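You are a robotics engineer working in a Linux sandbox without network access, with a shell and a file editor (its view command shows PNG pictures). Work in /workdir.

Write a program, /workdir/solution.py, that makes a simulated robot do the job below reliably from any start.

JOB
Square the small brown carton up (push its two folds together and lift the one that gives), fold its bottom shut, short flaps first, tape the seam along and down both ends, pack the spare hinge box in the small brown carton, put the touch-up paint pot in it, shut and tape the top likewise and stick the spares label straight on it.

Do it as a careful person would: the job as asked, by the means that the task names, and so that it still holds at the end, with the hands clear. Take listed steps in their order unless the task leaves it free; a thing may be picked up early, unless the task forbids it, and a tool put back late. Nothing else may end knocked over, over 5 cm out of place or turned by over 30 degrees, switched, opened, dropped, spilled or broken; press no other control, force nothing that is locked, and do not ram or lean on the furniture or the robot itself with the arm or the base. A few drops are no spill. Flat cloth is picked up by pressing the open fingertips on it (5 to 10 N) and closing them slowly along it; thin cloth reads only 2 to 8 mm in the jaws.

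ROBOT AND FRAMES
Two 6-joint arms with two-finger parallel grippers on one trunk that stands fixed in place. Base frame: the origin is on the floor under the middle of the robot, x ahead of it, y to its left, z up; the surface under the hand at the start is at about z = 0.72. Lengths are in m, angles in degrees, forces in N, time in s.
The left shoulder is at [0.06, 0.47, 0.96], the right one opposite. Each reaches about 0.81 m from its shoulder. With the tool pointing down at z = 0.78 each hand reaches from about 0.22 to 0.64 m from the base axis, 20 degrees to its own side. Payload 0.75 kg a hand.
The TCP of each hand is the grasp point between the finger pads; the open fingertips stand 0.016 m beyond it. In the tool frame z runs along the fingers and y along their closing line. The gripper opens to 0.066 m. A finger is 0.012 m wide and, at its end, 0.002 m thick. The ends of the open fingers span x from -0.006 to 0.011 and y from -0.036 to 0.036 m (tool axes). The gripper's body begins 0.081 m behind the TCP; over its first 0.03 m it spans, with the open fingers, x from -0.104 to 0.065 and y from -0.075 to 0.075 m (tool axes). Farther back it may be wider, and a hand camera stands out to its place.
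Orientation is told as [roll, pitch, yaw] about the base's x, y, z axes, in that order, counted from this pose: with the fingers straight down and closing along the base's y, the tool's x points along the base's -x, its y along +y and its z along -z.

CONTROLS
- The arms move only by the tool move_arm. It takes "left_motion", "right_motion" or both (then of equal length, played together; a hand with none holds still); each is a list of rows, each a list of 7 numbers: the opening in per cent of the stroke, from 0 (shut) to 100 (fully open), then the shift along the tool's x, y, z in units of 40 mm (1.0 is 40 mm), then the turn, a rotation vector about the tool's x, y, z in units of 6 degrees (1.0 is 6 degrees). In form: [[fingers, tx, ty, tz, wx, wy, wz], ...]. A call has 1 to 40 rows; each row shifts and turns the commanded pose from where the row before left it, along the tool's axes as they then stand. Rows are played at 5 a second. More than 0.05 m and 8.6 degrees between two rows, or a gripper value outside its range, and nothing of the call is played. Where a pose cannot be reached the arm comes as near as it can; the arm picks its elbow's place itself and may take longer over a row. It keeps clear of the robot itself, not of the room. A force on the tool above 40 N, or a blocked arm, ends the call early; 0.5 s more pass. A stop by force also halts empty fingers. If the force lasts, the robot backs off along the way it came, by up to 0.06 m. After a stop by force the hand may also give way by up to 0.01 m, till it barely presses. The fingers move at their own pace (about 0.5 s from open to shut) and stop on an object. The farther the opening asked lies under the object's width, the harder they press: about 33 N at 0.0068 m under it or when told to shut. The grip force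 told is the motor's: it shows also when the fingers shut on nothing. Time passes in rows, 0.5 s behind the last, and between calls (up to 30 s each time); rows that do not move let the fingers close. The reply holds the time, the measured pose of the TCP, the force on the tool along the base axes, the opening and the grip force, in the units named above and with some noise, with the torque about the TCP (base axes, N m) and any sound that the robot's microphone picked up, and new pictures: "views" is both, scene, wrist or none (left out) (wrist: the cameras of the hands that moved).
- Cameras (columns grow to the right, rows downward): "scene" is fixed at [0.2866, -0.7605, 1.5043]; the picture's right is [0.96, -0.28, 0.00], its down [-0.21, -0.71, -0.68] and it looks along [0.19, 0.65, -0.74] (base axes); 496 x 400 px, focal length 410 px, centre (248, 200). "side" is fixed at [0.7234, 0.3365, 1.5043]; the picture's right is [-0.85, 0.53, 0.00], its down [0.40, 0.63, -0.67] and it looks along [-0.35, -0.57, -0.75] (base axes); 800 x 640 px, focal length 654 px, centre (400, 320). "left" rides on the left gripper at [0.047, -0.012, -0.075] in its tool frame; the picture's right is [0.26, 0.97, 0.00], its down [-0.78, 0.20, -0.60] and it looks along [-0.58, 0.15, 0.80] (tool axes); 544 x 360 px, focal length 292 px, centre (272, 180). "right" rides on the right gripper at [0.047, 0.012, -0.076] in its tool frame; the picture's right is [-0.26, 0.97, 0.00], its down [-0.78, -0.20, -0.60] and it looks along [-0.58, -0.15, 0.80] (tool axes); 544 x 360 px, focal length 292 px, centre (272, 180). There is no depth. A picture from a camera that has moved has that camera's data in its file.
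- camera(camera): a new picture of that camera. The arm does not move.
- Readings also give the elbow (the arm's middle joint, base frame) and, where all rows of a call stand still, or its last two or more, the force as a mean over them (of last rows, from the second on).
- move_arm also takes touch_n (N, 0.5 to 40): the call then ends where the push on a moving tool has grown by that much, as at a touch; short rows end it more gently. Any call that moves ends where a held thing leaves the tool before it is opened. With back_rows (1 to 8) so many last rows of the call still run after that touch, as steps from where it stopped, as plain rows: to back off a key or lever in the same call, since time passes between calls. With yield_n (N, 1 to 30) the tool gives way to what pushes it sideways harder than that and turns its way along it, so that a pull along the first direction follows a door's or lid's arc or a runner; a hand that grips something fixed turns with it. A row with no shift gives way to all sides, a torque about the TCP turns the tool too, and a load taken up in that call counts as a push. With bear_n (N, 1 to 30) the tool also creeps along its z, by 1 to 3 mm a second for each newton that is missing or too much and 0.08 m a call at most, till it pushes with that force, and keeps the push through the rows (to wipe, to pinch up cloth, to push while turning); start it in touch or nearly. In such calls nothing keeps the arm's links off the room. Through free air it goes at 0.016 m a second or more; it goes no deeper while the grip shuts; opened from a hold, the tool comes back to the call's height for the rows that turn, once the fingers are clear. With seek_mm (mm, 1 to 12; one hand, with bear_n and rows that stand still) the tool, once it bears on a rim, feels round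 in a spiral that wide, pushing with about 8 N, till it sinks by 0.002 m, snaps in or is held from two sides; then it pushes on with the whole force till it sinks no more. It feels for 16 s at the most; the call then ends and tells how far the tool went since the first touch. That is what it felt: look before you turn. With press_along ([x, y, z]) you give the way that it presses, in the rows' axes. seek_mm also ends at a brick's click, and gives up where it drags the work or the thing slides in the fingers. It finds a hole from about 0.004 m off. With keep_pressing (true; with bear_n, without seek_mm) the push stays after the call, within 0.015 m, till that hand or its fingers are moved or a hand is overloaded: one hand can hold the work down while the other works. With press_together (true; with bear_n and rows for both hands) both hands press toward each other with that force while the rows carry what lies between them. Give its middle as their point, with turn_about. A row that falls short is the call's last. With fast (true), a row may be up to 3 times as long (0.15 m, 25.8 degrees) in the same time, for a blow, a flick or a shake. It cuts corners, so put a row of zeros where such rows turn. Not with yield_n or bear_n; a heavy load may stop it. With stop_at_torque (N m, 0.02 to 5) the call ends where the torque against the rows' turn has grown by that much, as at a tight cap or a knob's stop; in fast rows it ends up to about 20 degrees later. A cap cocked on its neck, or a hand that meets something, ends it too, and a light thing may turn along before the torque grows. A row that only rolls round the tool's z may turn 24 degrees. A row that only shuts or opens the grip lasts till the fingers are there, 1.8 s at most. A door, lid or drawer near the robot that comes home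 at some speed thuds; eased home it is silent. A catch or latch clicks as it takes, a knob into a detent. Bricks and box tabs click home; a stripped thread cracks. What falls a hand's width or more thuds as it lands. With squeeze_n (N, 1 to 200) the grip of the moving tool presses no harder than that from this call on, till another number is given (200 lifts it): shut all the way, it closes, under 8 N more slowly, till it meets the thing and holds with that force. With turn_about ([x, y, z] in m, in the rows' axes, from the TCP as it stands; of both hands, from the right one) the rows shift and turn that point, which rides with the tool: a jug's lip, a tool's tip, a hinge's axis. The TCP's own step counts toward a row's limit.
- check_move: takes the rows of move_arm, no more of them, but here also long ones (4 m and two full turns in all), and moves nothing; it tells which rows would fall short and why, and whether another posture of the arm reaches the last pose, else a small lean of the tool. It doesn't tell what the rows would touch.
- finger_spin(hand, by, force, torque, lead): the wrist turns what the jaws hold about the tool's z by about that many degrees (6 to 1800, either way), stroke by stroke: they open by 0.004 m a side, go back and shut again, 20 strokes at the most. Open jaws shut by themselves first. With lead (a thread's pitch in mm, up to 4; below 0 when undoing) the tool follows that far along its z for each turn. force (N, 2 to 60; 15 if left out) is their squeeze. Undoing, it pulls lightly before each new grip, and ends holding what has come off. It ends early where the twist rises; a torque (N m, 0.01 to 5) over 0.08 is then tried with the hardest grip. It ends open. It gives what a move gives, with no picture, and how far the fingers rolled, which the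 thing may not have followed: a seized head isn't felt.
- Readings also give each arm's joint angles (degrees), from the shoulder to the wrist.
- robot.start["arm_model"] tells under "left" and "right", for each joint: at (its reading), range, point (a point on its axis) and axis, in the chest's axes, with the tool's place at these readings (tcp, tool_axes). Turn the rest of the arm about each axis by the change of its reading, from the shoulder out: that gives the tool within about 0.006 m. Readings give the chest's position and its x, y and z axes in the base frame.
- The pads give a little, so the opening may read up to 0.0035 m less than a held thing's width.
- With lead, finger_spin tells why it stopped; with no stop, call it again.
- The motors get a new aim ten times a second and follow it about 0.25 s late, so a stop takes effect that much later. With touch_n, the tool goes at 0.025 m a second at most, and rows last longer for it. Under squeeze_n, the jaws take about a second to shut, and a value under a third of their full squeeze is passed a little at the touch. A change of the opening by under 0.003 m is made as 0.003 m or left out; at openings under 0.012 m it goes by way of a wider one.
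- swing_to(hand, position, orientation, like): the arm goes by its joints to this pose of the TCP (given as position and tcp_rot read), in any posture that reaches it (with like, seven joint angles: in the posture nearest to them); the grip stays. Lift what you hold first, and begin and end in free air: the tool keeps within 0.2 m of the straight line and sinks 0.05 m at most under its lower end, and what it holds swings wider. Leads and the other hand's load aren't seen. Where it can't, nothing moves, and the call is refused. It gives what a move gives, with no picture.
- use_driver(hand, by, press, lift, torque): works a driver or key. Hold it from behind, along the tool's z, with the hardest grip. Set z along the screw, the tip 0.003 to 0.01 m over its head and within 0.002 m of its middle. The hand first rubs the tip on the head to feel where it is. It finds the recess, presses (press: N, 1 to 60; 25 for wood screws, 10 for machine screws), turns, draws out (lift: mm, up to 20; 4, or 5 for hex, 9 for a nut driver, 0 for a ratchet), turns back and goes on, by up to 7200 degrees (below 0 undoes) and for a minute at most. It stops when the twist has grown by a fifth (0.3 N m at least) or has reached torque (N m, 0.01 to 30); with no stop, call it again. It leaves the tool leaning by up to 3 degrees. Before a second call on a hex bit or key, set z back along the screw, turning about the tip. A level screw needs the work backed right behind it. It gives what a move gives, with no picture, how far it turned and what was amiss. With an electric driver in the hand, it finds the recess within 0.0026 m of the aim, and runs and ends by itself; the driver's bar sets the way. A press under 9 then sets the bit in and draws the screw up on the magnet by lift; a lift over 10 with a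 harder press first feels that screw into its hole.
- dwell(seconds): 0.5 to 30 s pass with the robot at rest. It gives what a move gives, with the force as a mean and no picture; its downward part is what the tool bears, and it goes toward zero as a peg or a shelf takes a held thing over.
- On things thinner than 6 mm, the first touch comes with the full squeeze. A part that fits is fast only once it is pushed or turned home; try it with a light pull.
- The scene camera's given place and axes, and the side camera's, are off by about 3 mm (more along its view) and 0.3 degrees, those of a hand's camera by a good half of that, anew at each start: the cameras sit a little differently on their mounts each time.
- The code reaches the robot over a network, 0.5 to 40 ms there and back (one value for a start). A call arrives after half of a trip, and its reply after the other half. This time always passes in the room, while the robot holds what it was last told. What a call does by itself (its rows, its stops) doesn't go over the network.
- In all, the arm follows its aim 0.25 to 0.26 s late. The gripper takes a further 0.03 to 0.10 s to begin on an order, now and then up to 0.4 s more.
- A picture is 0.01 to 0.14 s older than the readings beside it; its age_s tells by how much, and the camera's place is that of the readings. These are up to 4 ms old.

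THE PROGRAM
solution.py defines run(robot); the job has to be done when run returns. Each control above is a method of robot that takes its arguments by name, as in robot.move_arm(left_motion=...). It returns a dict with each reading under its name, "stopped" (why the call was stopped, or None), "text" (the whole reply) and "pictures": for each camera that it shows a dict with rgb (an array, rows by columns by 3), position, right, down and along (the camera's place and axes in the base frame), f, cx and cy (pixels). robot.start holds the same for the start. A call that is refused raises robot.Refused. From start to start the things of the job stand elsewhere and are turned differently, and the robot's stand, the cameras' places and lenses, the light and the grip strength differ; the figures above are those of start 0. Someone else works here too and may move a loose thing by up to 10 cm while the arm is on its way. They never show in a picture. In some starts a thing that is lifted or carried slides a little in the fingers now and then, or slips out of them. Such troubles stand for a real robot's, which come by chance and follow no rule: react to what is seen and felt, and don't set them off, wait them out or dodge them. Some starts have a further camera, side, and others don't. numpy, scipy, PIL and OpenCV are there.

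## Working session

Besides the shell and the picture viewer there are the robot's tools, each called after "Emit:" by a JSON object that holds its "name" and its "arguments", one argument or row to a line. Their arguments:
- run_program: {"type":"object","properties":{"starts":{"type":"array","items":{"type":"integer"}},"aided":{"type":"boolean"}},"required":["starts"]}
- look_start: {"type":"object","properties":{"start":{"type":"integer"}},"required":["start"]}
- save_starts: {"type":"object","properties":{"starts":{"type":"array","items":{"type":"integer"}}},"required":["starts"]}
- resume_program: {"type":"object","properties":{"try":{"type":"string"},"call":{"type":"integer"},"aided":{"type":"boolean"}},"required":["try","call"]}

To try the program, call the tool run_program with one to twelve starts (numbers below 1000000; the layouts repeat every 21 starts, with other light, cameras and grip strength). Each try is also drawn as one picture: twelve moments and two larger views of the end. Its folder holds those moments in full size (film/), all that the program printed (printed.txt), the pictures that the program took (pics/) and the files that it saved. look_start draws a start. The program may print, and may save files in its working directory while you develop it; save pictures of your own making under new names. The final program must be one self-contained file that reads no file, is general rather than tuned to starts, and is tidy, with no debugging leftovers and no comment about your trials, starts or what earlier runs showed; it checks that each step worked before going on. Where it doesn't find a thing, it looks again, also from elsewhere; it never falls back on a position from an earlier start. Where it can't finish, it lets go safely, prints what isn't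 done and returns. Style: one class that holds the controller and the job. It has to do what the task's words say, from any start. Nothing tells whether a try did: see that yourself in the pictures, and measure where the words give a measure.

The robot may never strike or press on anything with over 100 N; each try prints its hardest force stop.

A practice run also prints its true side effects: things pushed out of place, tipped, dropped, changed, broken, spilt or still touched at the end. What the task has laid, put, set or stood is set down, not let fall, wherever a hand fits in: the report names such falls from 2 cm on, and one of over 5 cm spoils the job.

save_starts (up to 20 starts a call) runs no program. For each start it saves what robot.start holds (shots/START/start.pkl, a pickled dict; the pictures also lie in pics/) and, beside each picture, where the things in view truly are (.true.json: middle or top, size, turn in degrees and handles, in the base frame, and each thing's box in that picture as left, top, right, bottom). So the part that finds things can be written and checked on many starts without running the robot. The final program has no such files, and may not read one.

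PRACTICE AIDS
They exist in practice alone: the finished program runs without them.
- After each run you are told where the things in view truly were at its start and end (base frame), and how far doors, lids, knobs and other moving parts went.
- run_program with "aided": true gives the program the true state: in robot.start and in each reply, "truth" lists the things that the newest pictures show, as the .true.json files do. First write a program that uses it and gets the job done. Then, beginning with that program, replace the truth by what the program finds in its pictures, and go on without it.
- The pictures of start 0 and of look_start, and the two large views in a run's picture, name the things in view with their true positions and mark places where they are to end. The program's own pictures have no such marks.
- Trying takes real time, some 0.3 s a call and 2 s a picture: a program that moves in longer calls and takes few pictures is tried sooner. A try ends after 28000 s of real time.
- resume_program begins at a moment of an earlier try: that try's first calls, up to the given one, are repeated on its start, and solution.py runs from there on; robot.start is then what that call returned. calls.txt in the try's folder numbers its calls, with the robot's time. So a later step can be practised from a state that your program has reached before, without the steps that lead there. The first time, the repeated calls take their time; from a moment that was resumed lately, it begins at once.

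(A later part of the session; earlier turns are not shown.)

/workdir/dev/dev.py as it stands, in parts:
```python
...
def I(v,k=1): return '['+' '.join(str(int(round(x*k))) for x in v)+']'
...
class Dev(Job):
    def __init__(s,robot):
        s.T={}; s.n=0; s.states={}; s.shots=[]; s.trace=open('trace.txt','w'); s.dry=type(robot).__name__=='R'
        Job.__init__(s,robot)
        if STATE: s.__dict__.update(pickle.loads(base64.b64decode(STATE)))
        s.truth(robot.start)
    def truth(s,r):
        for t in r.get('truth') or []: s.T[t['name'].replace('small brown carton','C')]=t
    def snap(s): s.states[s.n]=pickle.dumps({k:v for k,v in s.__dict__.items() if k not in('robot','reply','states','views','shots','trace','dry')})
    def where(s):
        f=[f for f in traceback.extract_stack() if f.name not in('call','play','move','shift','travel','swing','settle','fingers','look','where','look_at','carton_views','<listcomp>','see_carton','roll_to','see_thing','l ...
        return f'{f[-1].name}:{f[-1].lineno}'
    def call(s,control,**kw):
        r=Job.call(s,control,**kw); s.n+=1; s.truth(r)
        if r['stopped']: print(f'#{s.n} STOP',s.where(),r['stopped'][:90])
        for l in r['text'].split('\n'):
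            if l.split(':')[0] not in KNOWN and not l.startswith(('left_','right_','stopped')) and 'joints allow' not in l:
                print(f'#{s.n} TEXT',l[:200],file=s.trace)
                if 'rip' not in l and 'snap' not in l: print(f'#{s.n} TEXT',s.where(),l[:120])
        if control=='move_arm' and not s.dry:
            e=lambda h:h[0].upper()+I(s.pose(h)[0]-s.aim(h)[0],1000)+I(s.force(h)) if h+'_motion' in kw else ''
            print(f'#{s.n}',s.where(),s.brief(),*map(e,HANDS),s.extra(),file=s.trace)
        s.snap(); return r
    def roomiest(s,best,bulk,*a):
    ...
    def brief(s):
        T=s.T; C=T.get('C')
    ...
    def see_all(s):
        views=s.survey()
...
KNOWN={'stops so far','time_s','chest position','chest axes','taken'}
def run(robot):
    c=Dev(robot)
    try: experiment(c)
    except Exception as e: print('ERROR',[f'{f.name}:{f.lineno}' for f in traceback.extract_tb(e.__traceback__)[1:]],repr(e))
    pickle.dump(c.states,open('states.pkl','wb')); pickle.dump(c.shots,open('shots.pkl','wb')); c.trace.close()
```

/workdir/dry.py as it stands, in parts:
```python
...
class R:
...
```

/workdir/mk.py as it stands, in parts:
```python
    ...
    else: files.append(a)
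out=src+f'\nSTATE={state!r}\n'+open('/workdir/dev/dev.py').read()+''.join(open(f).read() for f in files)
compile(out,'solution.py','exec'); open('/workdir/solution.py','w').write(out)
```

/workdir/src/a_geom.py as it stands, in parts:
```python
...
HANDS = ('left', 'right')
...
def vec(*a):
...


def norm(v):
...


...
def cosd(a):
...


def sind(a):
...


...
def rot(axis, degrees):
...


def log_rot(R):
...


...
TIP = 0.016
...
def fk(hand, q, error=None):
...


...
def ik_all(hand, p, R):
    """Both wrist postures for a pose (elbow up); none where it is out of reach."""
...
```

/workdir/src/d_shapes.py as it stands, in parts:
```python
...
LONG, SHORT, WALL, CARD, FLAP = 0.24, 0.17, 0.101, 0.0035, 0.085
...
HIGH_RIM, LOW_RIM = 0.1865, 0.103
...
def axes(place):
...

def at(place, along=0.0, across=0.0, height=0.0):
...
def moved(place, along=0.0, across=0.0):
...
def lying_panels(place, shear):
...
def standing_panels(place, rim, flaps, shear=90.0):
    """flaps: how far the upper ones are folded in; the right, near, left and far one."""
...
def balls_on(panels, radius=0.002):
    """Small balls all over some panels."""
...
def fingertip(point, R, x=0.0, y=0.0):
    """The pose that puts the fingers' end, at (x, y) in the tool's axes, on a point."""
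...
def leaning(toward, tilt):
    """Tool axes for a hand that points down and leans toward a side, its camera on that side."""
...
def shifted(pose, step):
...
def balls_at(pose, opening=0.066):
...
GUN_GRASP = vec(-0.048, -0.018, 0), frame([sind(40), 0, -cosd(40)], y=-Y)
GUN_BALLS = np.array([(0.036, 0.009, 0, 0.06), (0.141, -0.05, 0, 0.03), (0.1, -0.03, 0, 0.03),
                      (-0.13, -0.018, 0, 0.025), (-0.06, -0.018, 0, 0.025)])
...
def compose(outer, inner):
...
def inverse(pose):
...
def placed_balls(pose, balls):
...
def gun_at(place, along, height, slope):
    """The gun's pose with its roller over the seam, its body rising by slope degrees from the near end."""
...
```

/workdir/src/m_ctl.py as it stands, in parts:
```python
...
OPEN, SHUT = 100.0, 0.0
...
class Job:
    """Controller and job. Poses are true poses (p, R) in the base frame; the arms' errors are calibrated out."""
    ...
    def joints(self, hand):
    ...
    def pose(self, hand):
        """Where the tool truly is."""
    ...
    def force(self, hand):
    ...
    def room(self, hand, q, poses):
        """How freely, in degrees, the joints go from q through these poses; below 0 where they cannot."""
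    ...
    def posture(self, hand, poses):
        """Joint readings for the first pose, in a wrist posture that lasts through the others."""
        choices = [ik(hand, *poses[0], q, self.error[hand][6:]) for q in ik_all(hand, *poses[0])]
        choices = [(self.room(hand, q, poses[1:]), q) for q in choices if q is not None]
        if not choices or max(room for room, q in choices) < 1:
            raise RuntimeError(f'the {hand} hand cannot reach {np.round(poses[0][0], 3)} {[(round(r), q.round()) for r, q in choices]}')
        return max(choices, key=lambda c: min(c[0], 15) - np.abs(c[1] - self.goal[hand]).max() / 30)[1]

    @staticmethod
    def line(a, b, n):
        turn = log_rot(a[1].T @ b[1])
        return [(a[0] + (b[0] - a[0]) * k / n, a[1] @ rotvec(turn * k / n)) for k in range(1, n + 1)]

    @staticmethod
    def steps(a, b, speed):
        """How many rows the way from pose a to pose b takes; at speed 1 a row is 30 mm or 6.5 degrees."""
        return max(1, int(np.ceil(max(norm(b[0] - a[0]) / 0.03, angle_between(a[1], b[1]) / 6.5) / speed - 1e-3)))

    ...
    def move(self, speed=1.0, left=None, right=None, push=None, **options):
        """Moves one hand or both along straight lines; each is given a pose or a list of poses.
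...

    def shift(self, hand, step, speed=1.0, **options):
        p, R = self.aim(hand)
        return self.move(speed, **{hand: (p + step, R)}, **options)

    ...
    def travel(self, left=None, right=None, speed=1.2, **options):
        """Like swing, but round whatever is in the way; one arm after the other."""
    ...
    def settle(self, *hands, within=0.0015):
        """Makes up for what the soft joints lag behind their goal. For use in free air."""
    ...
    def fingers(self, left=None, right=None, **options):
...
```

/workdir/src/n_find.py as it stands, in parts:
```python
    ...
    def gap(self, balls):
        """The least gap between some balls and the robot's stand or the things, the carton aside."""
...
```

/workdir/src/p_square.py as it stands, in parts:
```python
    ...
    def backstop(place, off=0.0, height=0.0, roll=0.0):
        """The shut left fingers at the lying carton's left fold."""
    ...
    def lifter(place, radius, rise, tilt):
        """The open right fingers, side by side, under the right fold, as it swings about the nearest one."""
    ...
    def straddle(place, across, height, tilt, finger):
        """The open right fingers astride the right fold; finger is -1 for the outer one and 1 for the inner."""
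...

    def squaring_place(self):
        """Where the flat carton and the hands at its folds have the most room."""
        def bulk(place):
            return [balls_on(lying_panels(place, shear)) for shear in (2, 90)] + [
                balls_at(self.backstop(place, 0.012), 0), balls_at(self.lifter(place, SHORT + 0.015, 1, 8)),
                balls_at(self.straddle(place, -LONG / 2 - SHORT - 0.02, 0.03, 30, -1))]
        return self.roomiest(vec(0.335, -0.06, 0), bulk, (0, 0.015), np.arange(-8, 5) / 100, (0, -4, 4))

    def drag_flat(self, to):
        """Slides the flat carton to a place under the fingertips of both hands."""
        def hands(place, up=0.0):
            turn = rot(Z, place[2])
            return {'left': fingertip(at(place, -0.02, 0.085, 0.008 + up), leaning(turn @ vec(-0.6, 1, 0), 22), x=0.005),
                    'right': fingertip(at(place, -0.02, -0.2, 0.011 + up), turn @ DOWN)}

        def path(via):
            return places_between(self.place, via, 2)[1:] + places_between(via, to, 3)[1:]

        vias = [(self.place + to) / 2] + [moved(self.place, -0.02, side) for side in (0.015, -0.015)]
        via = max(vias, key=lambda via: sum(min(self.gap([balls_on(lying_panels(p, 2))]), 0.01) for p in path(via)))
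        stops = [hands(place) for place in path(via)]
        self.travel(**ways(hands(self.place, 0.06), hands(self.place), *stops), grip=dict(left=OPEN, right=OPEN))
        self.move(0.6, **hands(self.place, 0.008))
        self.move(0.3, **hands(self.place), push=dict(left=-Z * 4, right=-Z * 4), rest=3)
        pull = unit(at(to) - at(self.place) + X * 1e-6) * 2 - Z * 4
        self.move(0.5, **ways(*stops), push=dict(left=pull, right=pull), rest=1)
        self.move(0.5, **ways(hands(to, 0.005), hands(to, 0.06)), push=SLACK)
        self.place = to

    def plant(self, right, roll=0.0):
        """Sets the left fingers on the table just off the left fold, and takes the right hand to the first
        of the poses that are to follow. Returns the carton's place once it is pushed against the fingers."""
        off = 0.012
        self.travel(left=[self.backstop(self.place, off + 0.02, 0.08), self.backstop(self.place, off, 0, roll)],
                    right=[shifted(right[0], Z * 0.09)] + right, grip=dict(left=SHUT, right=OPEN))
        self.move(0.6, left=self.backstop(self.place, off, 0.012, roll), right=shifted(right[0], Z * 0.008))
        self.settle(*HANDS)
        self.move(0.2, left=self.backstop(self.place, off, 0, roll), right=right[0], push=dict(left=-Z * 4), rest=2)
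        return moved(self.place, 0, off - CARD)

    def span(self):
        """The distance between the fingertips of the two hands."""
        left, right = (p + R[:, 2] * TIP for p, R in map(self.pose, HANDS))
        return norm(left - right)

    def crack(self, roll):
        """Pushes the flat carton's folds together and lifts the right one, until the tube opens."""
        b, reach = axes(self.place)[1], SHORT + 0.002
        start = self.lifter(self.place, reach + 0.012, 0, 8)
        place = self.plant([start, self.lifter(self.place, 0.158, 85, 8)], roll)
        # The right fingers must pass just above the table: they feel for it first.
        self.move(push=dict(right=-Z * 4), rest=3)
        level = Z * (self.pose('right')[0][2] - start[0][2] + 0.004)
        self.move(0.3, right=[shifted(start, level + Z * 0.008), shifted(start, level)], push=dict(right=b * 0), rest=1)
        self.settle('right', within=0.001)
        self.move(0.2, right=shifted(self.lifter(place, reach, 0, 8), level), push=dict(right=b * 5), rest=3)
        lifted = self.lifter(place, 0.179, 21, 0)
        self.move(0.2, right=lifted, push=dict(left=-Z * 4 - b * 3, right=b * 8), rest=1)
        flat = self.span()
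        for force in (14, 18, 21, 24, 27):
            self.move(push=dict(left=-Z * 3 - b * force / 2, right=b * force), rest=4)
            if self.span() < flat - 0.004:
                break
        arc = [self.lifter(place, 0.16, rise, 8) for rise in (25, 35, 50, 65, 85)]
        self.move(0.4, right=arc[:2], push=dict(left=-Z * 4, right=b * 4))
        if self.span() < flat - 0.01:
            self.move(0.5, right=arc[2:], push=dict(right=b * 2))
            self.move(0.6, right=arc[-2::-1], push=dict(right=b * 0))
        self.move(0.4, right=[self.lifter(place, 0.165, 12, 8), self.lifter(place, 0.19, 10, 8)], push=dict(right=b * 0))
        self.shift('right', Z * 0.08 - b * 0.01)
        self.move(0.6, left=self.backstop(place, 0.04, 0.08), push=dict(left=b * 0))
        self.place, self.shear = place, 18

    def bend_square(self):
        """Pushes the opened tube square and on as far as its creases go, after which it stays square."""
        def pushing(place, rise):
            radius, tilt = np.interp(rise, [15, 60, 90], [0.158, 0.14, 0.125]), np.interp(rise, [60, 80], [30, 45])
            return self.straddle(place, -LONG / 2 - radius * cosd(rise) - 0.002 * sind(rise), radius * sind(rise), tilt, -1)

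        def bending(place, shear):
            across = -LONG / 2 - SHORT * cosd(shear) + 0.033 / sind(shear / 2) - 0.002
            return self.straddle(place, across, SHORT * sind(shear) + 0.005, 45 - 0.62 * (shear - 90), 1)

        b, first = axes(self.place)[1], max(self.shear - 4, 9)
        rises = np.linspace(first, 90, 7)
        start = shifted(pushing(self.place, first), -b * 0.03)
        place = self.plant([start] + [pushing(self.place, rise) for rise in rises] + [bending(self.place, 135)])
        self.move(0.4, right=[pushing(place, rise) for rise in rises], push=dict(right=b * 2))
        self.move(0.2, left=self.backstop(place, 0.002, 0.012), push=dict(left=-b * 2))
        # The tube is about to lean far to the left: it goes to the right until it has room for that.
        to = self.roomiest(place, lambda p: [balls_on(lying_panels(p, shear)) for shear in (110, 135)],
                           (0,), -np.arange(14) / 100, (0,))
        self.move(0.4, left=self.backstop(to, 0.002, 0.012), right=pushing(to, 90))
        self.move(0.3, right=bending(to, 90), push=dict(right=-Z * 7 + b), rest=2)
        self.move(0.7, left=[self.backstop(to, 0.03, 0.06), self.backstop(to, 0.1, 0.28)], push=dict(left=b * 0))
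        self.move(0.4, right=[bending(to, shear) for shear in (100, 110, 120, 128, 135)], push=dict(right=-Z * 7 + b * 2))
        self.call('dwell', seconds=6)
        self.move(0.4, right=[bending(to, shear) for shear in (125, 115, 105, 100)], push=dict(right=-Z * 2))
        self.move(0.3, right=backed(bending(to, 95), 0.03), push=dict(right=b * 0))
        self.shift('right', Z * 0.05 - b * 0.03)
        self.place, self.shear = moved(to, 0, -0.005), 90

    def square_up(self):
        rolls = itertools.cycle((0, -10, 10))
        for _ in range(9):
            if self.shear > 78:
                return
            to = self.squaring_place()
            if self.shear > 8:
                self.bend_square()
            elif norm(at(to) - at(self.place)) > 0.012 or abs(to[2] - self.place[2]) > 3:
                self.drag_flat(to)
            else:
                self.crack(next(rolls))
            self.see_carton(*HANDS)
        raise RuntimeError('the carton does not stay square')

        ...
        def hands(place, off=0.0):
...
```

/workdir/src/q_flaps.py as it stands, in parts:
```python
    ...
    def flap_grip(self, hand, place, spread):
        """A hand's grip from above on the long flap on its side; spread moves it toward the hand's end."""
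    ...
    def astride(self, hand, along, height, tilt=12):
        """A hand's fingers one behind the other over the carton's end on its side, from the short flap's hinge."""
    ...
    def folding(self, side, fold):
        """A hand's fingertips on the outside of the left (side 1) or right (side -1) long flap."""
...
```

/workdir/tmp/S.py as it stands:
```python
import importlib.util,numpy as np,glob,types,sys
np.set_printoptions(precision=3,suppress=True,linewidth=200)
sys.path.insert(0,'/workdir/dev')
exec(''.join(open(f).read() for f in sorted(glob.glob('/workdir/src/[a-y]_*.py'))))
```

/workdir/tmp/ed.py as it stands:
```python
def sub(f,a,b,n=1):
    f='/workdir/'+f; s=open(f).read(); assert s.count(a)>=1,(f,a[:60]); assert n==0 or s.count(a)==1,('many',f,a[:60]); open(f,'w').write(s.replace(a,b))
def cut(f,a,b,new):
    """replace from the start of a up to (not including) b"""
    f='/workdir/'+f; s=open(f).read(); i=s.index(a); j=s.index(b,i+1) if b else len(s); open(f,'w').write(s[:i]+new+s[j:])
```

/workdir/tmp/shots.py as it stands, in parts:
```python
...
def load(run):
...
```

```bash
cd /workdir/tmp && python3 - <<'EOF'
from ed import *
p='src/p_square.py'
cut(p,"    @staticmethod\n    def lifter","    @staticmethod\n    def straddle","")
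cut(p,"    def squaring_place","    def drag_flat",'''    def lifter(self, place, radius, rise, tilt=32):
        """The outer right fingertip's edge on the right fold, as that swings about the nearest crease."""
        return self.straddle(place, -LONG / 2 - radius * cosd(rise) - 0.001, CARD + radius * sind(rise) - 0.0005, tilt, -1)

    def squaring_place(self):
        """Where the flat carton and the hands at its folds have the most room."""
        def bulk(place):
            return [balls_on(lying_panels(place, 2)), balls_on(lying_panels(moved(place, 0, 0.012), 85)),
                    balls_at(self.backstop(place, 0.012), 0), balls_at(self.lifter(place, SHORT + 0.012, 0)),
                    balls_at(self.straddle(place, -LONG / 2 - SHORT - 0.02, 0.03, 30, -1))]
        return self.roomiest(vec(0.335, -0.06, 0), bulk, (0, 0.015), np.arange(-8, 5) / 100, (0, -4, 4))

''')
cut(p,"    def plant","    def bend_square",'''    def plant(self, right, roll=0.0):
        """Sets the left fingers on the table just off the left fold, and takes the right hand to the first
        of the poses that are to follow. Returns the carton's place once it is pushed against the fingers."""
        off = 0.012
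        self.travel(left=[self.backstop(self.place, off + 0.02, 0.08), self.backstop(self.place, off, 0, roll)],
                    right=[shifted(right[0], Z * 0.09)] + right, grip=dict(left=SHUT, right=OPEN))
        self.move(0.6, left=self.backstop(self.place, off, 0.012, roll), right=shifted(right[0], Z * 0.012))
        self.settle(*HANDS)
        self.move(0.2, left=self.backstop(self.place, off, -0.003, roll), right=right[0], rest=2)
        self.stay(left=-Z * 5)
        return moved(self.place, 0, off - CARD)

    def span(self):
        """The distance between the fingertips of the two hands."""
        left, right = (p + R[:, 2] * TIP for p, R in map(self.pose, HANDS))
        return norm(left - right)

    def crack(self, roll):
        """Pushes the flat carton's folds together and lifts the right one, until the tube opens.

        It opens only if the fingers' edges bear on the folds close to their creases, so the right
        fingertip takes its height from the table.
        """
        b = axes(self.place)[1]
        start = self.lifter(self.place, SHORT + 0.012, -1)
        place = self.plant([shifted(start, -Z * 0.003), self.lifter(self.place, 0.163, 75)], roll)
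        level = Z * (self.pose('right')[0][2] - start[0][2])
        print('level', level[2].round(4))
        on = shifted(self.lifter(place, SHORT, 2.1), level)
        miss = 0.0
        for _ in range(4):
            self.move(0.3, right=shifted(on, -b * 0.02 - Z * miss), push=dict(right=b * 0), rest=1)
            self.move(0.2, right=shifted(on, -Z * miss), push=dict(right=b * 4), rest=2)
            high = self.pose('right')[0][2] - on[0][2]
            print('high', round(high, 4), 'b', round((self.pose('right')[0] - on[0]) @ b, 4))
            if abs(high) < 0.0013:
                break
            miss += 0.8 * high
        level = level + b * np.clip((self.pose('right')[0] - on[0]) @ b, -0.008, 0.008)
        self.move(push=dict(left=-Z * 5 - b * 7, right=b * 11), rest=3)
        flat = self.span()
        for rise in (7, 13, 20, 27):
            self.move(0.25, right=shifted(self.lifter(place, SHORT, rise), level), rest=1)
            print('  rise', rise, round(self.span() - flat, 4), self.brief(), I(self.force('left')), I(self.force('right')))
        arc = [shifted(self.lifter(place, 0.166, rise, tilt), level) for rise, tilt in ((35, 32), (50, 28), (65, 22), (78, 16))]
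        if self.span() < flat - 0.012:
            self.move(0.4, right=arc[:2], push=dict(left=-Z * 5 - b * 2, right=b * 3))
            self.move(0.4, right=arc[2:], push=dict(right=b * 2))
            print('  top', self.brief(), I(self.force('left')), I(self.force('right')))
            self.move(0.6, right=arc[-2::-1], push=dict(right=b * 0))
        self.move(0.4, right=[self.lifter(place, SHORT, 14), self.lifter(place, 0.195, 10)], push=dict(left=-Z * 4, right=b * 0))
        self.shift('right', Z * 0.08 - b * 0.01)
        self.move(0.6, left=self.backstop(place, 0.04, 0.08), push=dict(left=b * 0))
        self.place, self.shear = place, 18

''')
sub('src/m_ctl.py',"    def shift(self, hand",'''    def stay(self, **push):
        """Hands in touch stay where they have got to, and press with just the given force."""
        for hand in push:
            self.goal[hand], self.way[hand], self.trim[hand] = self.joints(hand), np.zeros(6), np.zeros(6)
        return self.move(push=push, rest=1)

    def shift(self, hand''')
sub('dev/dev.py',"s.n+=1; s.truth(r)","s.n+=1; s.truth(r)\n        if control=='move_arm': s.log.append({h:(s.command[h],s.joints(h),s.force(h),vec(*r[h+'_torque']),h in s.unsure or bool(r['stopped']),s.load[h][0]) for h in HANDS})")
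sub('dev/dev.py',"s.shots=[];","s.shots=[]; s.log=[];")
sub('dev/dev.py',"'shots','trace'","'shots','log','trace'")
sub('dev/dev.py',"c.trace.close()","c.trace.close(); pickle.dump(c.log,open('log.pkl','wb'))")
EOF
cd .. && cat > dev/x2.py <<'EOF'
def experiment(c):
    c.see_all(); c.square_up()
EOF
sed -i 's/for _ in range(9):/for _ in range(5):/' src/p_square.py
./mk.py dev/x2.py && for i in 0 7 10 16; do ./dry.py $i | grep -v "rise\|level\|high\|swing"; done
```

```text
room squaring_place [335 -110 0] [17 12 14 25 33]
room squaring_place [335 -110 0] [17 12 14 25 33]
room squaring_place [335 -110 0] [17 12 14 25 33]
room bend_square [335 -183 0] [22 21]
room squaring_place [335 -80 0] [20 11 57 13 24]
room squaring_place [335 -80 0] [20 11 57 13 24]
room squaring_place [335 -80 0] [20 11 57 13 24]
room bend_square [335 -163 0] [22 20]
room squaring_place [335 -60 0] [22 22 57 64 77]
room squaring_place [335 -60 0] [22 22 57 64 77]
room squaring_place [335 -60 0] [22 22 57 64 77]
room bend_square [335 -43 0] [22 22]
room squaring_place [350 -80 -4] [18 20 15 15 25]
room squaring_place [350 -80 -4] [18 20 15 15 25]
room squaring_place [350 -80 -4] [18 20 15 15 25]
room bend_square [351 -143 -4] [31 21]
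```

```bash
cd /workdir && sed -i 's/SHORT + 0.012, -1)/SHORT + 0.012, -0.8)/' src/p_square.py && ./mk.py dev/x2.py
```

```text
(no output)
```

Emit:
{"name": "run_program", "arguments": {
  "starts": [10,3],
  "aided": true
}}

```text
start 10: the program ran to its end; ended at 189 s after 124 calls; force stops 0; side effects: none; picture: runs/071_start10/film.png
truly, at the start (base frame, m): small brown carton middle [0.42, -0.015, 0.722], turned -85.0 degrees; spare hinge box middle [0.453, -0.429, 0.741], turned -104.0 degrees; small brown carton inside top [0.375, -0.019, 0.808], turned -85.0 degrees; touch-up paint pot middle [0.56, -0.414, 0.748], turned -125.0 degrees; spares label middle [0.587, 0.168, 0.795], turned -119.0 degrees; small brown carton back wall middle [0.436, -0.184, 0.732], turned to 178.0 degrees (shut 90.0, open 0.0); small brown carton back top flap middle [0.529, -0.175, 0.732], turned to 0.0 degrees (shut 90.0, open 0.0); small brown carton back bottom flap middle [0.342, -0.192, 0.732], turned to 0.0 degrees (shut 90.0, open 0.0); small brown carton left bottom flap middle [0.327, 0.012, 0.729], turned to 0.0 degrees (shut 90.0, open 0.0); small brown carton front bottom flap middle [0.326, -0.023, 0.722], turned to 0.0 degrees (shut 90.0, open 0.0); small brown carton left wall middle [0.416, 0.02, 0.729], turned to 2.0 degrees (shut 90.0, open 0.0); red tape gun middle [0.434, -0.557, 0.749], turned -1.0 degrees; small brown carton left top flap middle [0.506, 0.029, 0.729], turned to 0.0 degrees (shut 90.0, open 0.0); carton leaflet middle [0.799, -0.185, 0.853], turned -92.0 degrees; small brown carton front top flap middle [0.513, -0.006, 0.722], turned to 0.0 degrees (shut 90.0, open 0.0)
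truly, at the end (base frame, m): small brown carton middle [0.342, -0.088, 0.722], turned -89.0 degrees; spare hinge box middle [0.453, -0.429, 0.741], turned -104.0 degrees; small brown carton inside top [0.297, -0.089, 0.808], turned -89.0 degrees; touch-up paint pot middle [0.56, -0.414, 0.748], turned -125.0 degrees; spares label middle [0.587, 0.168, 0.795], turned -119.0 degrees; small brown carton back bottom flap middle [0.252, -0.26, 0.733], turned to 0.1 degrees (shut 90.0, open 0.0); small brown carton back wall middle [0.346, -0.257, 0.733], turned to 177.6 degrees (shut 90.0, open 0.0); small brown carton left bottom flap middle [0.251, -0.055, 0.729], turned to 0.2 degrees (shut 90.0, open 0.0); small brown carton left wall middle [0.341, -0.052, 0.729], turned to 2.4 degrees (shut 90.0, open 0.0); small brown carton back top flap middle [0.44, -0.255, 0.733], turned to 0.1 degrees (shut 90.0, open 0.0); small brown carton front bottom flap middle [0.248, -0.09, 0.722], turned to 0.0 degrees (shut 90.0, open 0.0); small brown carton left top flap middle [0.431, -0.05, 0.729], turned to 0.0 degrees (shut 90.0, open 0.0); small brown carton front top flap middle [0.436, -0.085, 0.722], turned to 0.0 degrees (shut 90.0, open 0.0); red tape gun middle [0.434, -0.557, 0.749], turned -1.0 degrees; label feeder middle [0.61, 0.155, 0.757], turned -119.0 degrees
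truly, parts that move: small brown carton back wall turns from 90 (shut) to 0 (open) degrees: 178 at the start, 151.4 to 178 on the way, 177.6 at the end; small brown carton back top flap turns from 90 (shut) to 0 (open) degrees: 0 at the start, 0 to 0.1 on the way, 0.1 at the end; small brown carton back bottom flap turns from 90 (shut) to 0 (open) degrees: 0 at the start, 0 to 0.1 on the way, 0.1 at the end; small brown carton left bottom flap turns from 90 (shut) to 0 (open) degrees: 0 at the start, 0 to 0.2 on the way, 0.2 at the end; small brown carton front bottom flap turns from 90 (shut) to 0 (open) degrees: 0 at the start, 0 to 0.2 on the way, 0 at the end; small brown carton left wall turns from 90 (shut) to 0 (open) degrees: 2 at the start, 2 to 28.6 on the way, 2.4 at the end; small brown carton left top flap turns from 90 (shut) to 0 (open) degrees: 0 at the start, 0 to 0 on the way, 0 at the end; small brown carton front top flap turns from 90 (shut) to 0 (open) degrees: 0 at the start, 0 to 0 on the way, 0 at the end
cal 2871 [ 0.1  0.1 -0.3 -0.3  0.5 -2.8] [ 1.3  0.  -0.  -4.1  0.6 -4.5]
#38 square_up:1027 [335 -56 2] off [0 4 2] 2 
level -0.0004
high 0.002 b -0.0009
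high 0.0002 b -0.0008
  rise 7 0.0005 C[337 -46 722] -87 t0 w8 [-3 12 12] [7 -11 -7]
  rise 13 -0.0004 C[337 -47 722] -88 t0 w14 [-4 14 12] [6 -9 -6]
  rise 20 -0.0027 C[337 -47 722] -88 t0 w21 [-4 13 12] [0 -11 -5]
  rise 27 -0.007 C[337 -47 722] -88 t0 w29 [-4 12 12] [0 -10 -2]
#63 square_up:1027 [336 -47 2] off [1 1 0] 4 
#74 square_up:1027 [338 -64 0] off [3 -4 0] 2 
level -0.0007
high 0.0022 b 0.0009
high 0.0 b 0.0003
  rise 7 0.0001 C[344 -52 722] -89 t0 w8 [-1 12 13] [6 -10 -6]
  rise 13 -0.0011 C[344 -53 722] -90 t0 w14 [-1 10 13] [3 -10 -6]
  rise 20 -0.0039 C[344 -53 722] -90 t0 w21 [0 11 11] [-2 -9 -4]
  rise 27 -0.0077 C[344 -53 722] -90 t0 w28 [-1 10 11] [-1 -9 -3]
#99 square_up:1027 [343 -55 0] off [5 1 0] 5 
level -0.0005
high 0.0025 b 0.002
high -0.0006 b 0.004
  rise 7 -0.0055 C[346 -46 722] -89 t0 w15 [-2 7 9] [3 -2 -7]
  rise 13 -0.0058 C[346 -46 727] -89 t2 w16 [-1 6 7] [3 -3 -6]
  rise 20 -0.0084 C[345 -47 733] -89 t5 w17 [-2 6 7] [-1 -2 -6]
  rise 27 -0.0114 C[344 -46 739] -90 t8 w17 [-2 6 6] [-1 -3 -6]
#124 square_up:1027 [342 -88 1] off [-1 -41 1] 2 
ERROR ['experiment:1606', 'square_up:1028'] RuntimeError('the carton does not stay square')

start 3: the program ran to its end; ended at 198 s after 131 calls; force stops 0; side effects: none; picture: runs/071_start3/film.png
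truly, at the start (base frame, m): spare hinge box middle [0.443, -0.416, 0.741], turned -30.0 degrees; small brown carton inside top [0.423, -0.069, 0.808], turned -88.0 degrees; touch-up paint pot middle [0.592, -0.429, 0.748], turned -98.0 degrees; spares label middle [0.524, 0.15, 0.795], turned -95.0 degrees; small brown carton right wall middle [0.474, -0.273, 0.725], turned to 2.0 degrees (shut 90.0, open 0.0); small brown carton back wall middle [0.473, -0.237, 0.732], turned to 178.0 degrees (shut 90.0, open 0.0); small brown carton right bottom flap middle [0.384, -0.275, 0.725], turned to -0.0 degrees (shut 90.0, open 0.0); small brown carton back bottom flap middle [0.379, -0.24, 0.732], turned to 0.0 degrees (shut 90.0, open 0.0); small brown carton left bottom flap middle [0.377, -0.035, 0.729], turned to 0.0 degrees (shut 90.0, open 0.0); small brown carton right top flap middle [0.564, -0.27, 0.725], turned to -0.0 degrees (shut 90.0, open 0.0); red tape gun middle [0.434, -0.54, 0.749], turned 1.0 degrees; small brown carton back top flap middle [0.567, -0.234, 0.732], turned to 0.0 degrees (shut 90.0, open 0.0); small brown carton front bottom flap middle [0.374, -0.071, 0.722], turned to 0.0 degrees (shut 90.0, open 0.0); small brown carton left wall middle [0.467, -0.032, 0.729], turned to 2.0 degrees (shut 90.0, open 0.0); label feeder middle [0.55, 0.148, 0.757], turned -95.0 degrees; small brown carton left top flap middle [0.557, -0.03, 0.729], turned to 0.0 degrees (shut 90.0, open 0.0)
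truly, at the end (base frame, m): small brown carton middle [0.338, -0.055, 0.722], turned -89.0 degrees; spare hinge box middle [0.443, -0.416, 0.741], turned -30.0 degrees; small brown carton inside top [0.294, -0.056, 0.808], turned -89.0 degrees; touch-up paint pot middle [0.592, -0.429, 0.748], turned -98.0 degrees; spares label middle [0.524, 0.15, 0.795], turned -95.0 degrees; small brown carton back bottom flap middle [0.247, -0.226, 0.738], turned to 0.1 degrees (shut 90.0, open 0.0); small brown carton right bottom flap middle [0.251, -0.261, 0.728], turned to 0.1 degrees (shut 90.0, open 0.0); small brown carton left bottom flap middle [0.248, -0.021, 0.732], turned to 0.3 degrees (shut 90.0, open 0.0); small brown carton back wall middle [0.34, -0.225, 0.738], turned to 175.7 degrees (shut 90.0, open 0.0); small brown carton right wall middle [0.341, -0.26, 0.728], turned to 4.3 degrees (shut 90.0, open 0.0); small brown carton left wall middle [0.338, -0.02, 0.732], turned to 4.3 degrees (shut 90.0, open 0.0); small brown carton front bottom flap middle [0.244, -0.056, 0.722], turned to 0.0 degrees (shut 90.0, open 0.0); small brown carton right top flap middle [0.431, -0.259, 0.728], turned to 0.1 degrees (shut 90.0, open 0.0); small brown carton back top flap middle [0.434, -0.223, 0.738], turned to 0.2 degrees (shut 90.0, open 0.0); small brown carton left top flap middle [0.428, -0.019, 0.732], turned to 0.1 degrees (shut 90.0, open 0.0); small brown carton front top flap middle [0.432, -0.054, 0.722], turned to 0.0 degrees (shut 90.0, open 0.0)
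truly, parts that move: small brown carton right wall turns from 90 (shut) to 0 (open) degrees: 2 at the start, 2 to 28 on the way, 4.3 at the end; small brown carton back wall turns from 90 (shut) to 0 (open) degrees: 178 at the start, 152 to 178 on the way, 175.7 at the end; small brown carton right bottom flap turns from 90 (shut) to 0 (open) degrees: -0 at the start, -0 to 0.1 on the way, 0.1 at the end; small brown carton back bottom flap turns from 90 (shut) to 0 (open) degrees: 0 at the start, 0 to 0.1 on the way, 0.1 at the end; small brown carton left bottom flap turns from 90 (shut) to 0 (open) degrees: 0 at the start, 0 to 0.3 on the way, 0.3 at the end; small brown carton right top flap turns from 90 (shut) to 0 (open) degrees: -0 at the start, -0 to 0.1 on the way, 0.1 at the end; small brown carton back top flap turns from 90 (shut) to 0 (open) degrees: 0 at the start, 0 to 0.2 on the way, 0.2 at the end; small brown carton front bottom flap turns from 90 (shut) to 0 (open) degrees: 0 at the start, 0 to 0.1 on the way, 0 at the end
cal 2924 [-0.2 -0.   0.1  1.3 -2.3  2.2] [-1.3 -0.1 -0.1  3.3 -0.   1.9]
#38 square_up:1027 [334 -59 0] off [-1 1 0] 2 
level 0.0005
high 0.0031 b 0.0015
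high -0.0022 b 0.001
high 0.0015 b 0.0013
high 0.0015 b 0.0014
  rise 7 0.0002 C[337 -49 722] -89 t0 w8 [-2 11 11] [6 -10 -8]
  rise 13 -0.0008 C[337 -49 722] -89 t0 w14 [-1 11 11] [2 -11 -6]
  rise 20 -0.0032 C[337 -49 722] -89 t0 w20 [0 10 10] [-1 -10 -5]
  rise 27 -0.007 C[337 -49 722] -89 t0 w28 [-2 11 11] [-1 -10 -3]
#67 square_up:1027 [336 -49 1] off [2 1 1] 3 
level 0.0006
high 0.0052 b 0.0054
high -0.0017 b 0.0068
high 0.0001 b 0.0063
  rise 7 -0.0153 C[337 -40 722] -89 t0 w15 [-3 8 6] [0 -6 -6]
  rise 13 -0.0186 C[336 -41 727] -88 t3 w16 [-1 5 5] [1 -3 -6]
  rise 20 -0.0211 C[336 -41 734] -88 t6 w16 [-3 5 4] [-1 -2 -6]
  rise 27 -0.0257 C[336 -41 741] -89 t9 w16 [-2 4 6] [1 -2 -5]
  top C[344 -14 794] -83 t37 w3 [-1 1 8] [-5 -27 16]
#97 square_up:1027 [335 -77 3] off [-1 -36 2] 3 
#108 square_up:1027 [338 -62 2] off [3 -2 2] 2 
level 0.0003
high 0.0005 b -0.0001
  rise 7 -0.0001 C[339 -54 722] -89 t0 w8 [-4 14 15] [6 -10 -7]
  rise 13 -0.0008 C[339 -54 722] -89 t0 w14 [-4 13 13] [6 -10 -5]
  rise 20 -0.003 C[338 -54 722] -89 t0 w20 [-4 14 14] [-1 -10 -5]
  rise 27 -0.0069 C[339 -54 722] -89 t0 w27 [-4 13 14] [-1 -9 -3]
#131 square_up:1027 [338 -55 1] off [0 -1 -1] 4 
ERROR ['experiment:1606', 'square_up:1028'] RuntimeError('the carton does not stay square')
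```

```bash
cd /workdir
cd tmp && cat > stiff.py <<'EOF'
exec(open('/workdir/tmp/S.py').read())
import pickle
for run in sys.argv[1:]:
  for d in glob.glob(f'/workdir/runs/{run}*'):
    L=pickle.load(open(d+'/log.pkl','rb'))
    for h in HANDS:
        D,Tq=[],[]
        for e in L:
            cmd,q,F,T,bad,w=e[h]
            if bad or w: continue
            qc=min(ik_all(h,*cmd),key=lambda c:np.abs(c-q).sum())
            p,R=fk(h,q); tau=[]
            for i in range(6):
                p2,R2=fk(h,q+np.eye(6)[i]*.01); tau.append(-((p2-p)@F+log_rot(R2@R.T)@T)/np.radians(.01))
            if abs(q[4])>20: D.append(qc-q); Tq.append(tau)
        D,Tq=np.array(D),np.array(Tq); out=[]
        for i in range(6):
            k,c=np.polyfit(D[:,i],Tq[:,i],1); out.append(f'k{k:.2f} z{-c/k:+.2f} r{np.std(Tq[:,i]-k*D[:,i]-c):.2f}/{np.std(Tq[:,i]):.2f}')
        print(d[-10:],h[0],len(D),' | '.join(out))
EOF
python3 stiff.py 071
```

```text
071_start3 l 77 k1.14 z-0.00 r0.34/0.81 | k3.40 z-1.18 r1.20/3.29 | k3.91 z-0.32 r0.97/1.88 | k0.09 z+0.10 r0.13/0.13 | k1.53 z-0.01 r0.56/0.98 | k0.05 z-0.30 r0.07/0.07
071_start3 r 88 k1.11 z-0.07 r0.37/1.17 | k2.63 z-0.63 r1.21/2.21 | k3.10 z-0.25 r1.09/1.73 | k0.71 z-0.16 r0.40/0.50 | k2.06 z-0.00 r0.77/1.16 | k0.11 z+0.17 r0.07/0.12
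71_start10 l 20 k1.09 z+0.09 r0.27/0.39 | k2.80 z-1.32 r0.90/2.95 | k2.30 z-0.11 r0.47/0.67 | k0.26 z-0.13 r0.12/0.14 | k1.64 z-0.24 r0.45/0.73 | k0.14 z-0.19 r0.04/0.07
71_start10 r 81 k1.15 z+0.05 r0.33/1.06 | k2.70 z-0.77 r1.02/2.07 | k3.35 z-0.23 r0.86/1.70 | k0.74 z+0.02 r0.33/0.46 | k2.23 z-0.03 r0.62/1.07 | k0.08 z-0.00 r0.06/0.07
```

```bash
cd /workdir && python3 - <<'EOF'
import pickle
L=pickle.load(open('runs/071_start10/log.pkl','rb'))
print(''.join('x' if e['left'][4] else '.' for e in L)); print(''.join('x' if e['right'][4] else '.' for e in L))
print([round(e['left'][1][4]) for e in L])
EOF
cd tmp && python3 - <<'EOF'
from ed import *
p='src/p_square.py'
sub(p,"if self.span() < flat - 0.012:","if self.span() < flat - 0.004:")
sub(p,"        print('level', level[2].round(4))\n","")
sub(p,"            print('high', round(high, 4), 'b', round((self.pose('right')[0] - on[0]) @ b, 4))\n","")
cut(p,"        for rise in (7, 13, 20, 27):","        arc = [","""        self.move(0.25, right=[shifted(self.lifter(place, SHORT, rise), level) for rise in (10, 19, 27)], rest=1)
""")
sub(p,"self.lifter(place, SHORT, 2.1)","self.lifter(place, SHORT, self.shear)")
sub('dev/dev.py',"s.load[h][0]) for h","s.load[h][0],s.goal[h],s.way[h],s.trim[h],s.press[h],s.where()) for h")
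sub('dev/dev.py',"            if l.split(':')[0] not in KNOWN and not l.startswith(('left_','right_','stopped')) and 'joints allow' not in l:","            if 'joints allow' in l: print(f'#{s.n} TEXT',l[:200],file=s.trace)\n            elif l.split(':')[0] not in KNOWN and not l.startswith(('left_','right_','stopped')):")
EOF
```

```text
xxxxxxxxxx................................................................................
xxxxxxxxx.................................................................................
[58, 83, 110, 72, 86, 94, 30, 72, 72, 28, 22, 22, 19, 28, 79, 79, 79, 12, 18, 18, 18, 18, 20, 20, 20, 20, 20, 20, 20, 20, 20, 20, 20, 20, 20, 14, 83, 83, 83, 26, 19, 18, 20, 27, 79, 79, 79, 14, 17, 18, 18, 18, 19, 19, 19, 19, 19, 19, 19, 19, 20, 20, 20, 19, 19, 14, 84, 84, 84, 14, 18, 18, 18, 18, 20, 20, 19, 19, 19, 19, 20, 20, 20, 20, 20, 20, 20, 15, 83, 83]
```

```bash
cd /workdir/tmp && cat > t1.py <<'EOF'
exec(open('/workdir/tmp/S.py').read())
for rim in (HIGH_RIM,LOW_RIM):
  for place in [(.359,-.09,-26),(.374,-.08,-18),(.345,-.11,-26),(.34,-.12,-30),(.33,-.11,-20),(.36,-.13,-26)]:
    out=[]
    for dr in (0,-15):
        ih=compose((np.zeros(3),rot(Y,dr)),inverse(GUN_GRASP))
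        for al,h,sl in ((.1365,-.04,104),(0,.013,78),(-.1365,-.05,34)):
            p=compose(gun_at(vec(*place),al,rim+.002+h,sl),inverse(ih))
            qs=ik_all('right',*p); q=max(qs,key=lambda q:q[4]); w=p[0]-p[1][:,2]*.2
            out.append(f'{q[2]:.0f}/{q[3]:.0f}/{q[4]:.0f}/{q[5]:.0f}'+(f' wx{w[0]:.2f}' if sl==34 else ''))
        out.append('|')
    print(rim,place,*out)
EOF
python3 t1.py; sed -n '/^#257 /,/^#260 /p' ../runs/070_start0/trace.txt | cut -c1-200; grep -A1 "^26[0-9]\|^259" ../runs/070_start0/calls.txt | cut -c1-300 | head
```

```text
0.1865 (0.359, -0.09, -26) 75/50/61/-58 101/3/34/-19 99/-78/68/53 wx-0.05 | 56/34/77/-43 87/-5/56/-12 84/-64/81/41 wx-0.06 |
259 451.3 s move_arm
260 452.5 s move_armTraceback (most recent call last):
  File "/workdir/tmp/t1.py", line 9, in <module>
    qs=ik_all('right',*p); q=max(qs,key=lambda q:q[4]); w=p[0]-p[1][:,2]*.2
                             ~~~^^^^^^^^^^^^^^^^^^^^^^
ValueError: max() iterable argument is empty
```

```bash
cd /workdir/tmp && cat > t1.py <<'EOF'
exec(open('/workdir/tmp/S.py').read())
J=Job.__new__(Job); J.flaps=np.zeros(4); J.blocks={}
def q3(h,p):
    qs=ik_all(h,*p); return qs[0][2] if qs else 0
ih=compose((np.zeros(3),rot(Y,-10)),inverse(GUN_GRASP))
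for rim in (HIGH_RIM,LOW_RIM):
  J.rim=rim; res=[]
  for place in itertools.product(np.arange(.29,.38,.015),np.arange(-.16,-.05,.02),(-12,-20,-28,-36)):
    place=vec(*place); J.place=place; a,b=axes(place)
    far=q3('right',compose(gun_at(place,.1365,rim-.038,104),inverse(ih)))
    far95=q3('right',compose(gun_at(place,.1365,rim-.038,95),inverse(ih)))
    L=[q3('left',p) for p in (J.astride('left',.101,0.003),J.flap_grip('left',place,.02),J.folding(1,0),J.folding(1,90),fingertip(at(place, -0.07, 0, rim + 0.003), leaning(rot(Z, -45) @ -a, 40)),fingertip(at(place, 0, 0.062, rim + 0.002), leaning(rot(Z, 30) @ b, 45)))]
    g=gun_at(place,-.15,rim-.043,34); gap=J.gap([placed_balls(g,GUN_BALLS),balls_at(compose(g,inverse(ih)),.02)])
    gc=J.gap([balls_on(standing_panels(place,rim,np.zeros(4)))])
    res.append((min(far-72,min(L)-58,gap*1000-5,gc*1000-10),place,far,far95,L,gap,gc))
  res.sort(key=lambda r:-r[0])
  for r in res[:7]: print(rim,round(r[0]),r[1],round(r[2]),round(r[3]),np.round(r[4]),round(r[5]*1000),round(r[6]*1000))
EOF
python3 t1.py
```

```text
0.1865 7 [  0.35  -0.08 -36.  ] 81 87 [65. 79. 84. 83. 97. 80.] 33 25
0.1865 7 [  0.35  -0.06 -36.  ] 79 84 [ 72.  84.  88.  88. 102.  85.] 33 25
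0.1865 5 [  0.365  -0.08  -36.   ] 77 83 [63. 76. 80. 80. 95. 77.] 46 40
0.1865 3 [  0.365  -0.06  -36.   ] 75 80 [ 70.  82.  84.  85. 100.  81.] 46 40
0.1865 1 [  0.335  -0.1   -28.   ] 75 84 [59. 76. 89. 84. 94. 86.] 13 11
0.1865 1 [  0.335  -0.08  -28.   ] 73 81 [66. 82. 94. 90. 99. 91.] 13 11
0.1865 0 [  0.38  -0.08 -36.  ] 72 79 [60. 74. 77. 77. 93. 73.] 60 55
0.103 5 [  0.38  -0.08 -36.  ] 83 90 [67. 82. 84. 81. 97. 77.] 10 55
0.103 5 [  0.38  -0.06 -36.  ] 81 88 [ 74.  87.  88.  86. 101.  81.] 10 55
0.103 2 [  0.38  -0.1  -36.  ] 85 92 [60. 76. 80. 76. 92. 72.] 10 55
0.103 -2 [  0.365  -0.1   -36.   ] 89 96 [63. 79. 83. 79. 94. 75.] 3 40
0.103 -2 [  0.365  -0.08  -36.   ] 87 94 [70. 84. 87. 84. 99. 80.] 3 40
0.103 -2 [  0.365  -0.06  -36.   ] 85 92 [ 76.  89.  91.  89. 104.  85.] 3 40
0.103 -2 [  0.38  -0.1  -28.  ] 72 83 [58. 77. 88. 80. 92. 80.] 3 56
```

```bash
cd /workdir/tmp && cat > t1.py <<'EOF'
exec(open('/workdir/tmp/S.py').read())
J=Job.__new__(Job); J.flaps=np.zeros(4); J.blocks={}
def q3(h,p):
    qs=ik_all(h,*p); return qs[0][2] if qs else 0
ih=compose((np.zeros(3),rot(Y,-12)),inverse(GUN_GRASP))
for rim in (HIGH_RIM,LOW_RIM):
  J.rim=rim; res=[]
  for place in itertools.product(np.arange(.32,.41,.015),np.arange(-.14,-.02,.02),(-28,-34,-40,-46)):
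    place=vec(*place); J.place=place; a,b=axes(place)
    G=[compose(gun_at(place,al,rim+h,sl),inverse(ih)) for al,h,sl in ((.1365,-.038,104),(0,.015,78),(-.105,.015,45),(-.1365,-.048,34),(-.18,.08,60))]
    Rr=[q3('right',g) for g in G]+[q3('right',J.astride('right',.101,.003))]
    L=[q3('left',p) for p in (J.astride('left',.101,0.003),J.flap_grip('left',place,.02),J.folding(1,90),fingertip(at(place, -0.07, 0, rim + 0.003), leaning(rot(Z, -45) @ -a, 40)))]
    g=gun_at(place,-.15,rim-.043,34); gap=J.gap([placed_balls(g,GUN_BALLS),balls_at(compose(g,inverse(ih)),.02)])
    gc=J.gap([balls_on(standing_panels(place,rim,np.zeros(4)))])
    res.append((min(min(Rr[:4])-68,min(L)-58,gap*1000-0,gc*1000-10),place,Rr,L,gap,gc,G))
  res.sort(key=lambda r:-r[0])
  for r in res[:6]: print(rim,round(r[0]),r[1],np.round(r[2]),np.round(r[3]),round(r[4]*1000),round(r[5]*1000),*[max(ik_all('right',*g),key=lambda q:q[4])[[0,3,4,5]].round() for g in r[6][::3]])
EOF
python3 t1.py
```

```text
0.1865 1 [  0.335  -0.1   -28.   ] [73. 94. 87. 84. 64. 86.] [59. 76. 84. 94.] 13 11 [ 18.  37.  69. -48.] [107. -65.  82.  44.]
0.1865 1 [  0.335  -0.08  -28.   ] [71. 91. 81. 78. 57. 82.] [66. 82. 90. 99.] 13 11 [ 20.  37.  68. -45.] [107. -65.  82.  41.]
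0.1865 1 [  0.335  -0.06  -28.   ] [69. 87. 75. 71. 49. 78.] [ 73.  87.  94. 104.] 13 11 [ 23.  36.  67. -43.] [106. -65.  83.  38.]
0.1865 0 [  0.335  -0.1   -34.   ] [82. 93. 77. 71. 51. 89.] [60. 76. 82. 94.] 19 10 [ 17.  37.  63. -45.] [105. -63.  87.  40.]
0.1865 -1 [  0.35  -0.1  -34.  ] [78. 92. 77. 72. 52. 86.] [57. 73. 79. 93.] 31 25 [ 17.  37.  65. -45.] [103. -64.  86.  40.]
0.1865 -2 [  0.38  -0.08 -34.  ] [66. 84. 71. 67. 44. 75.] [59. 74. 78. 93.] 57 55 [ 18.  35.  67. -41.] [ 99. -65.  83.  36.]
0.103 5 [  0.395  -0.08  -34.   ] [73. 96. 82. 73. 67. 77.] [64. 80. 79. 95.] 17 70 [ 17.  39.  58. -50.] [ 98. -67.  77.  47.]
0.103 4 [  0.38  -0.08 -34.  ] [78. 98. 82. 72. 66. 81.] [67. 82. 82. 97.] 8 55 [ 18.  40.  56. -51.] [ 99. -66.  79.  47.]
0.103 1 [  0.38  -0.1  -34.  ] [ 80. 102.  88.  79.  73.  85.] [59. 77. 77. 92.] 8 55 [ 16.  41.  57. -54.] [100. -67.  78.  50.]
0.103 1 [  0.365  -0.1   -34.   ] [ 84. 104.  88.  78.  73.  89.] [63. 79. 80. 94.] 1 40 [ 16.  41.  55. -55.] [101. -66.  79.  50.]
0.103 1 [  0.365  -0.08  -34.   ] [ 82. 100.  82.  71.  66.  85.] [70. 85. 85. 99.] 1 40 [ 18.  41.  54. -52.] [101. -66.  80.  47.]
0.103 0 [  0.38  -0.1  -28.  ] [ 70. 102.  98.  91.  84.  82.] [58. 77. 80. 92.] 3 56 [ 16.  40.  63. -55.] [102. -70.  72.  55.]
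```

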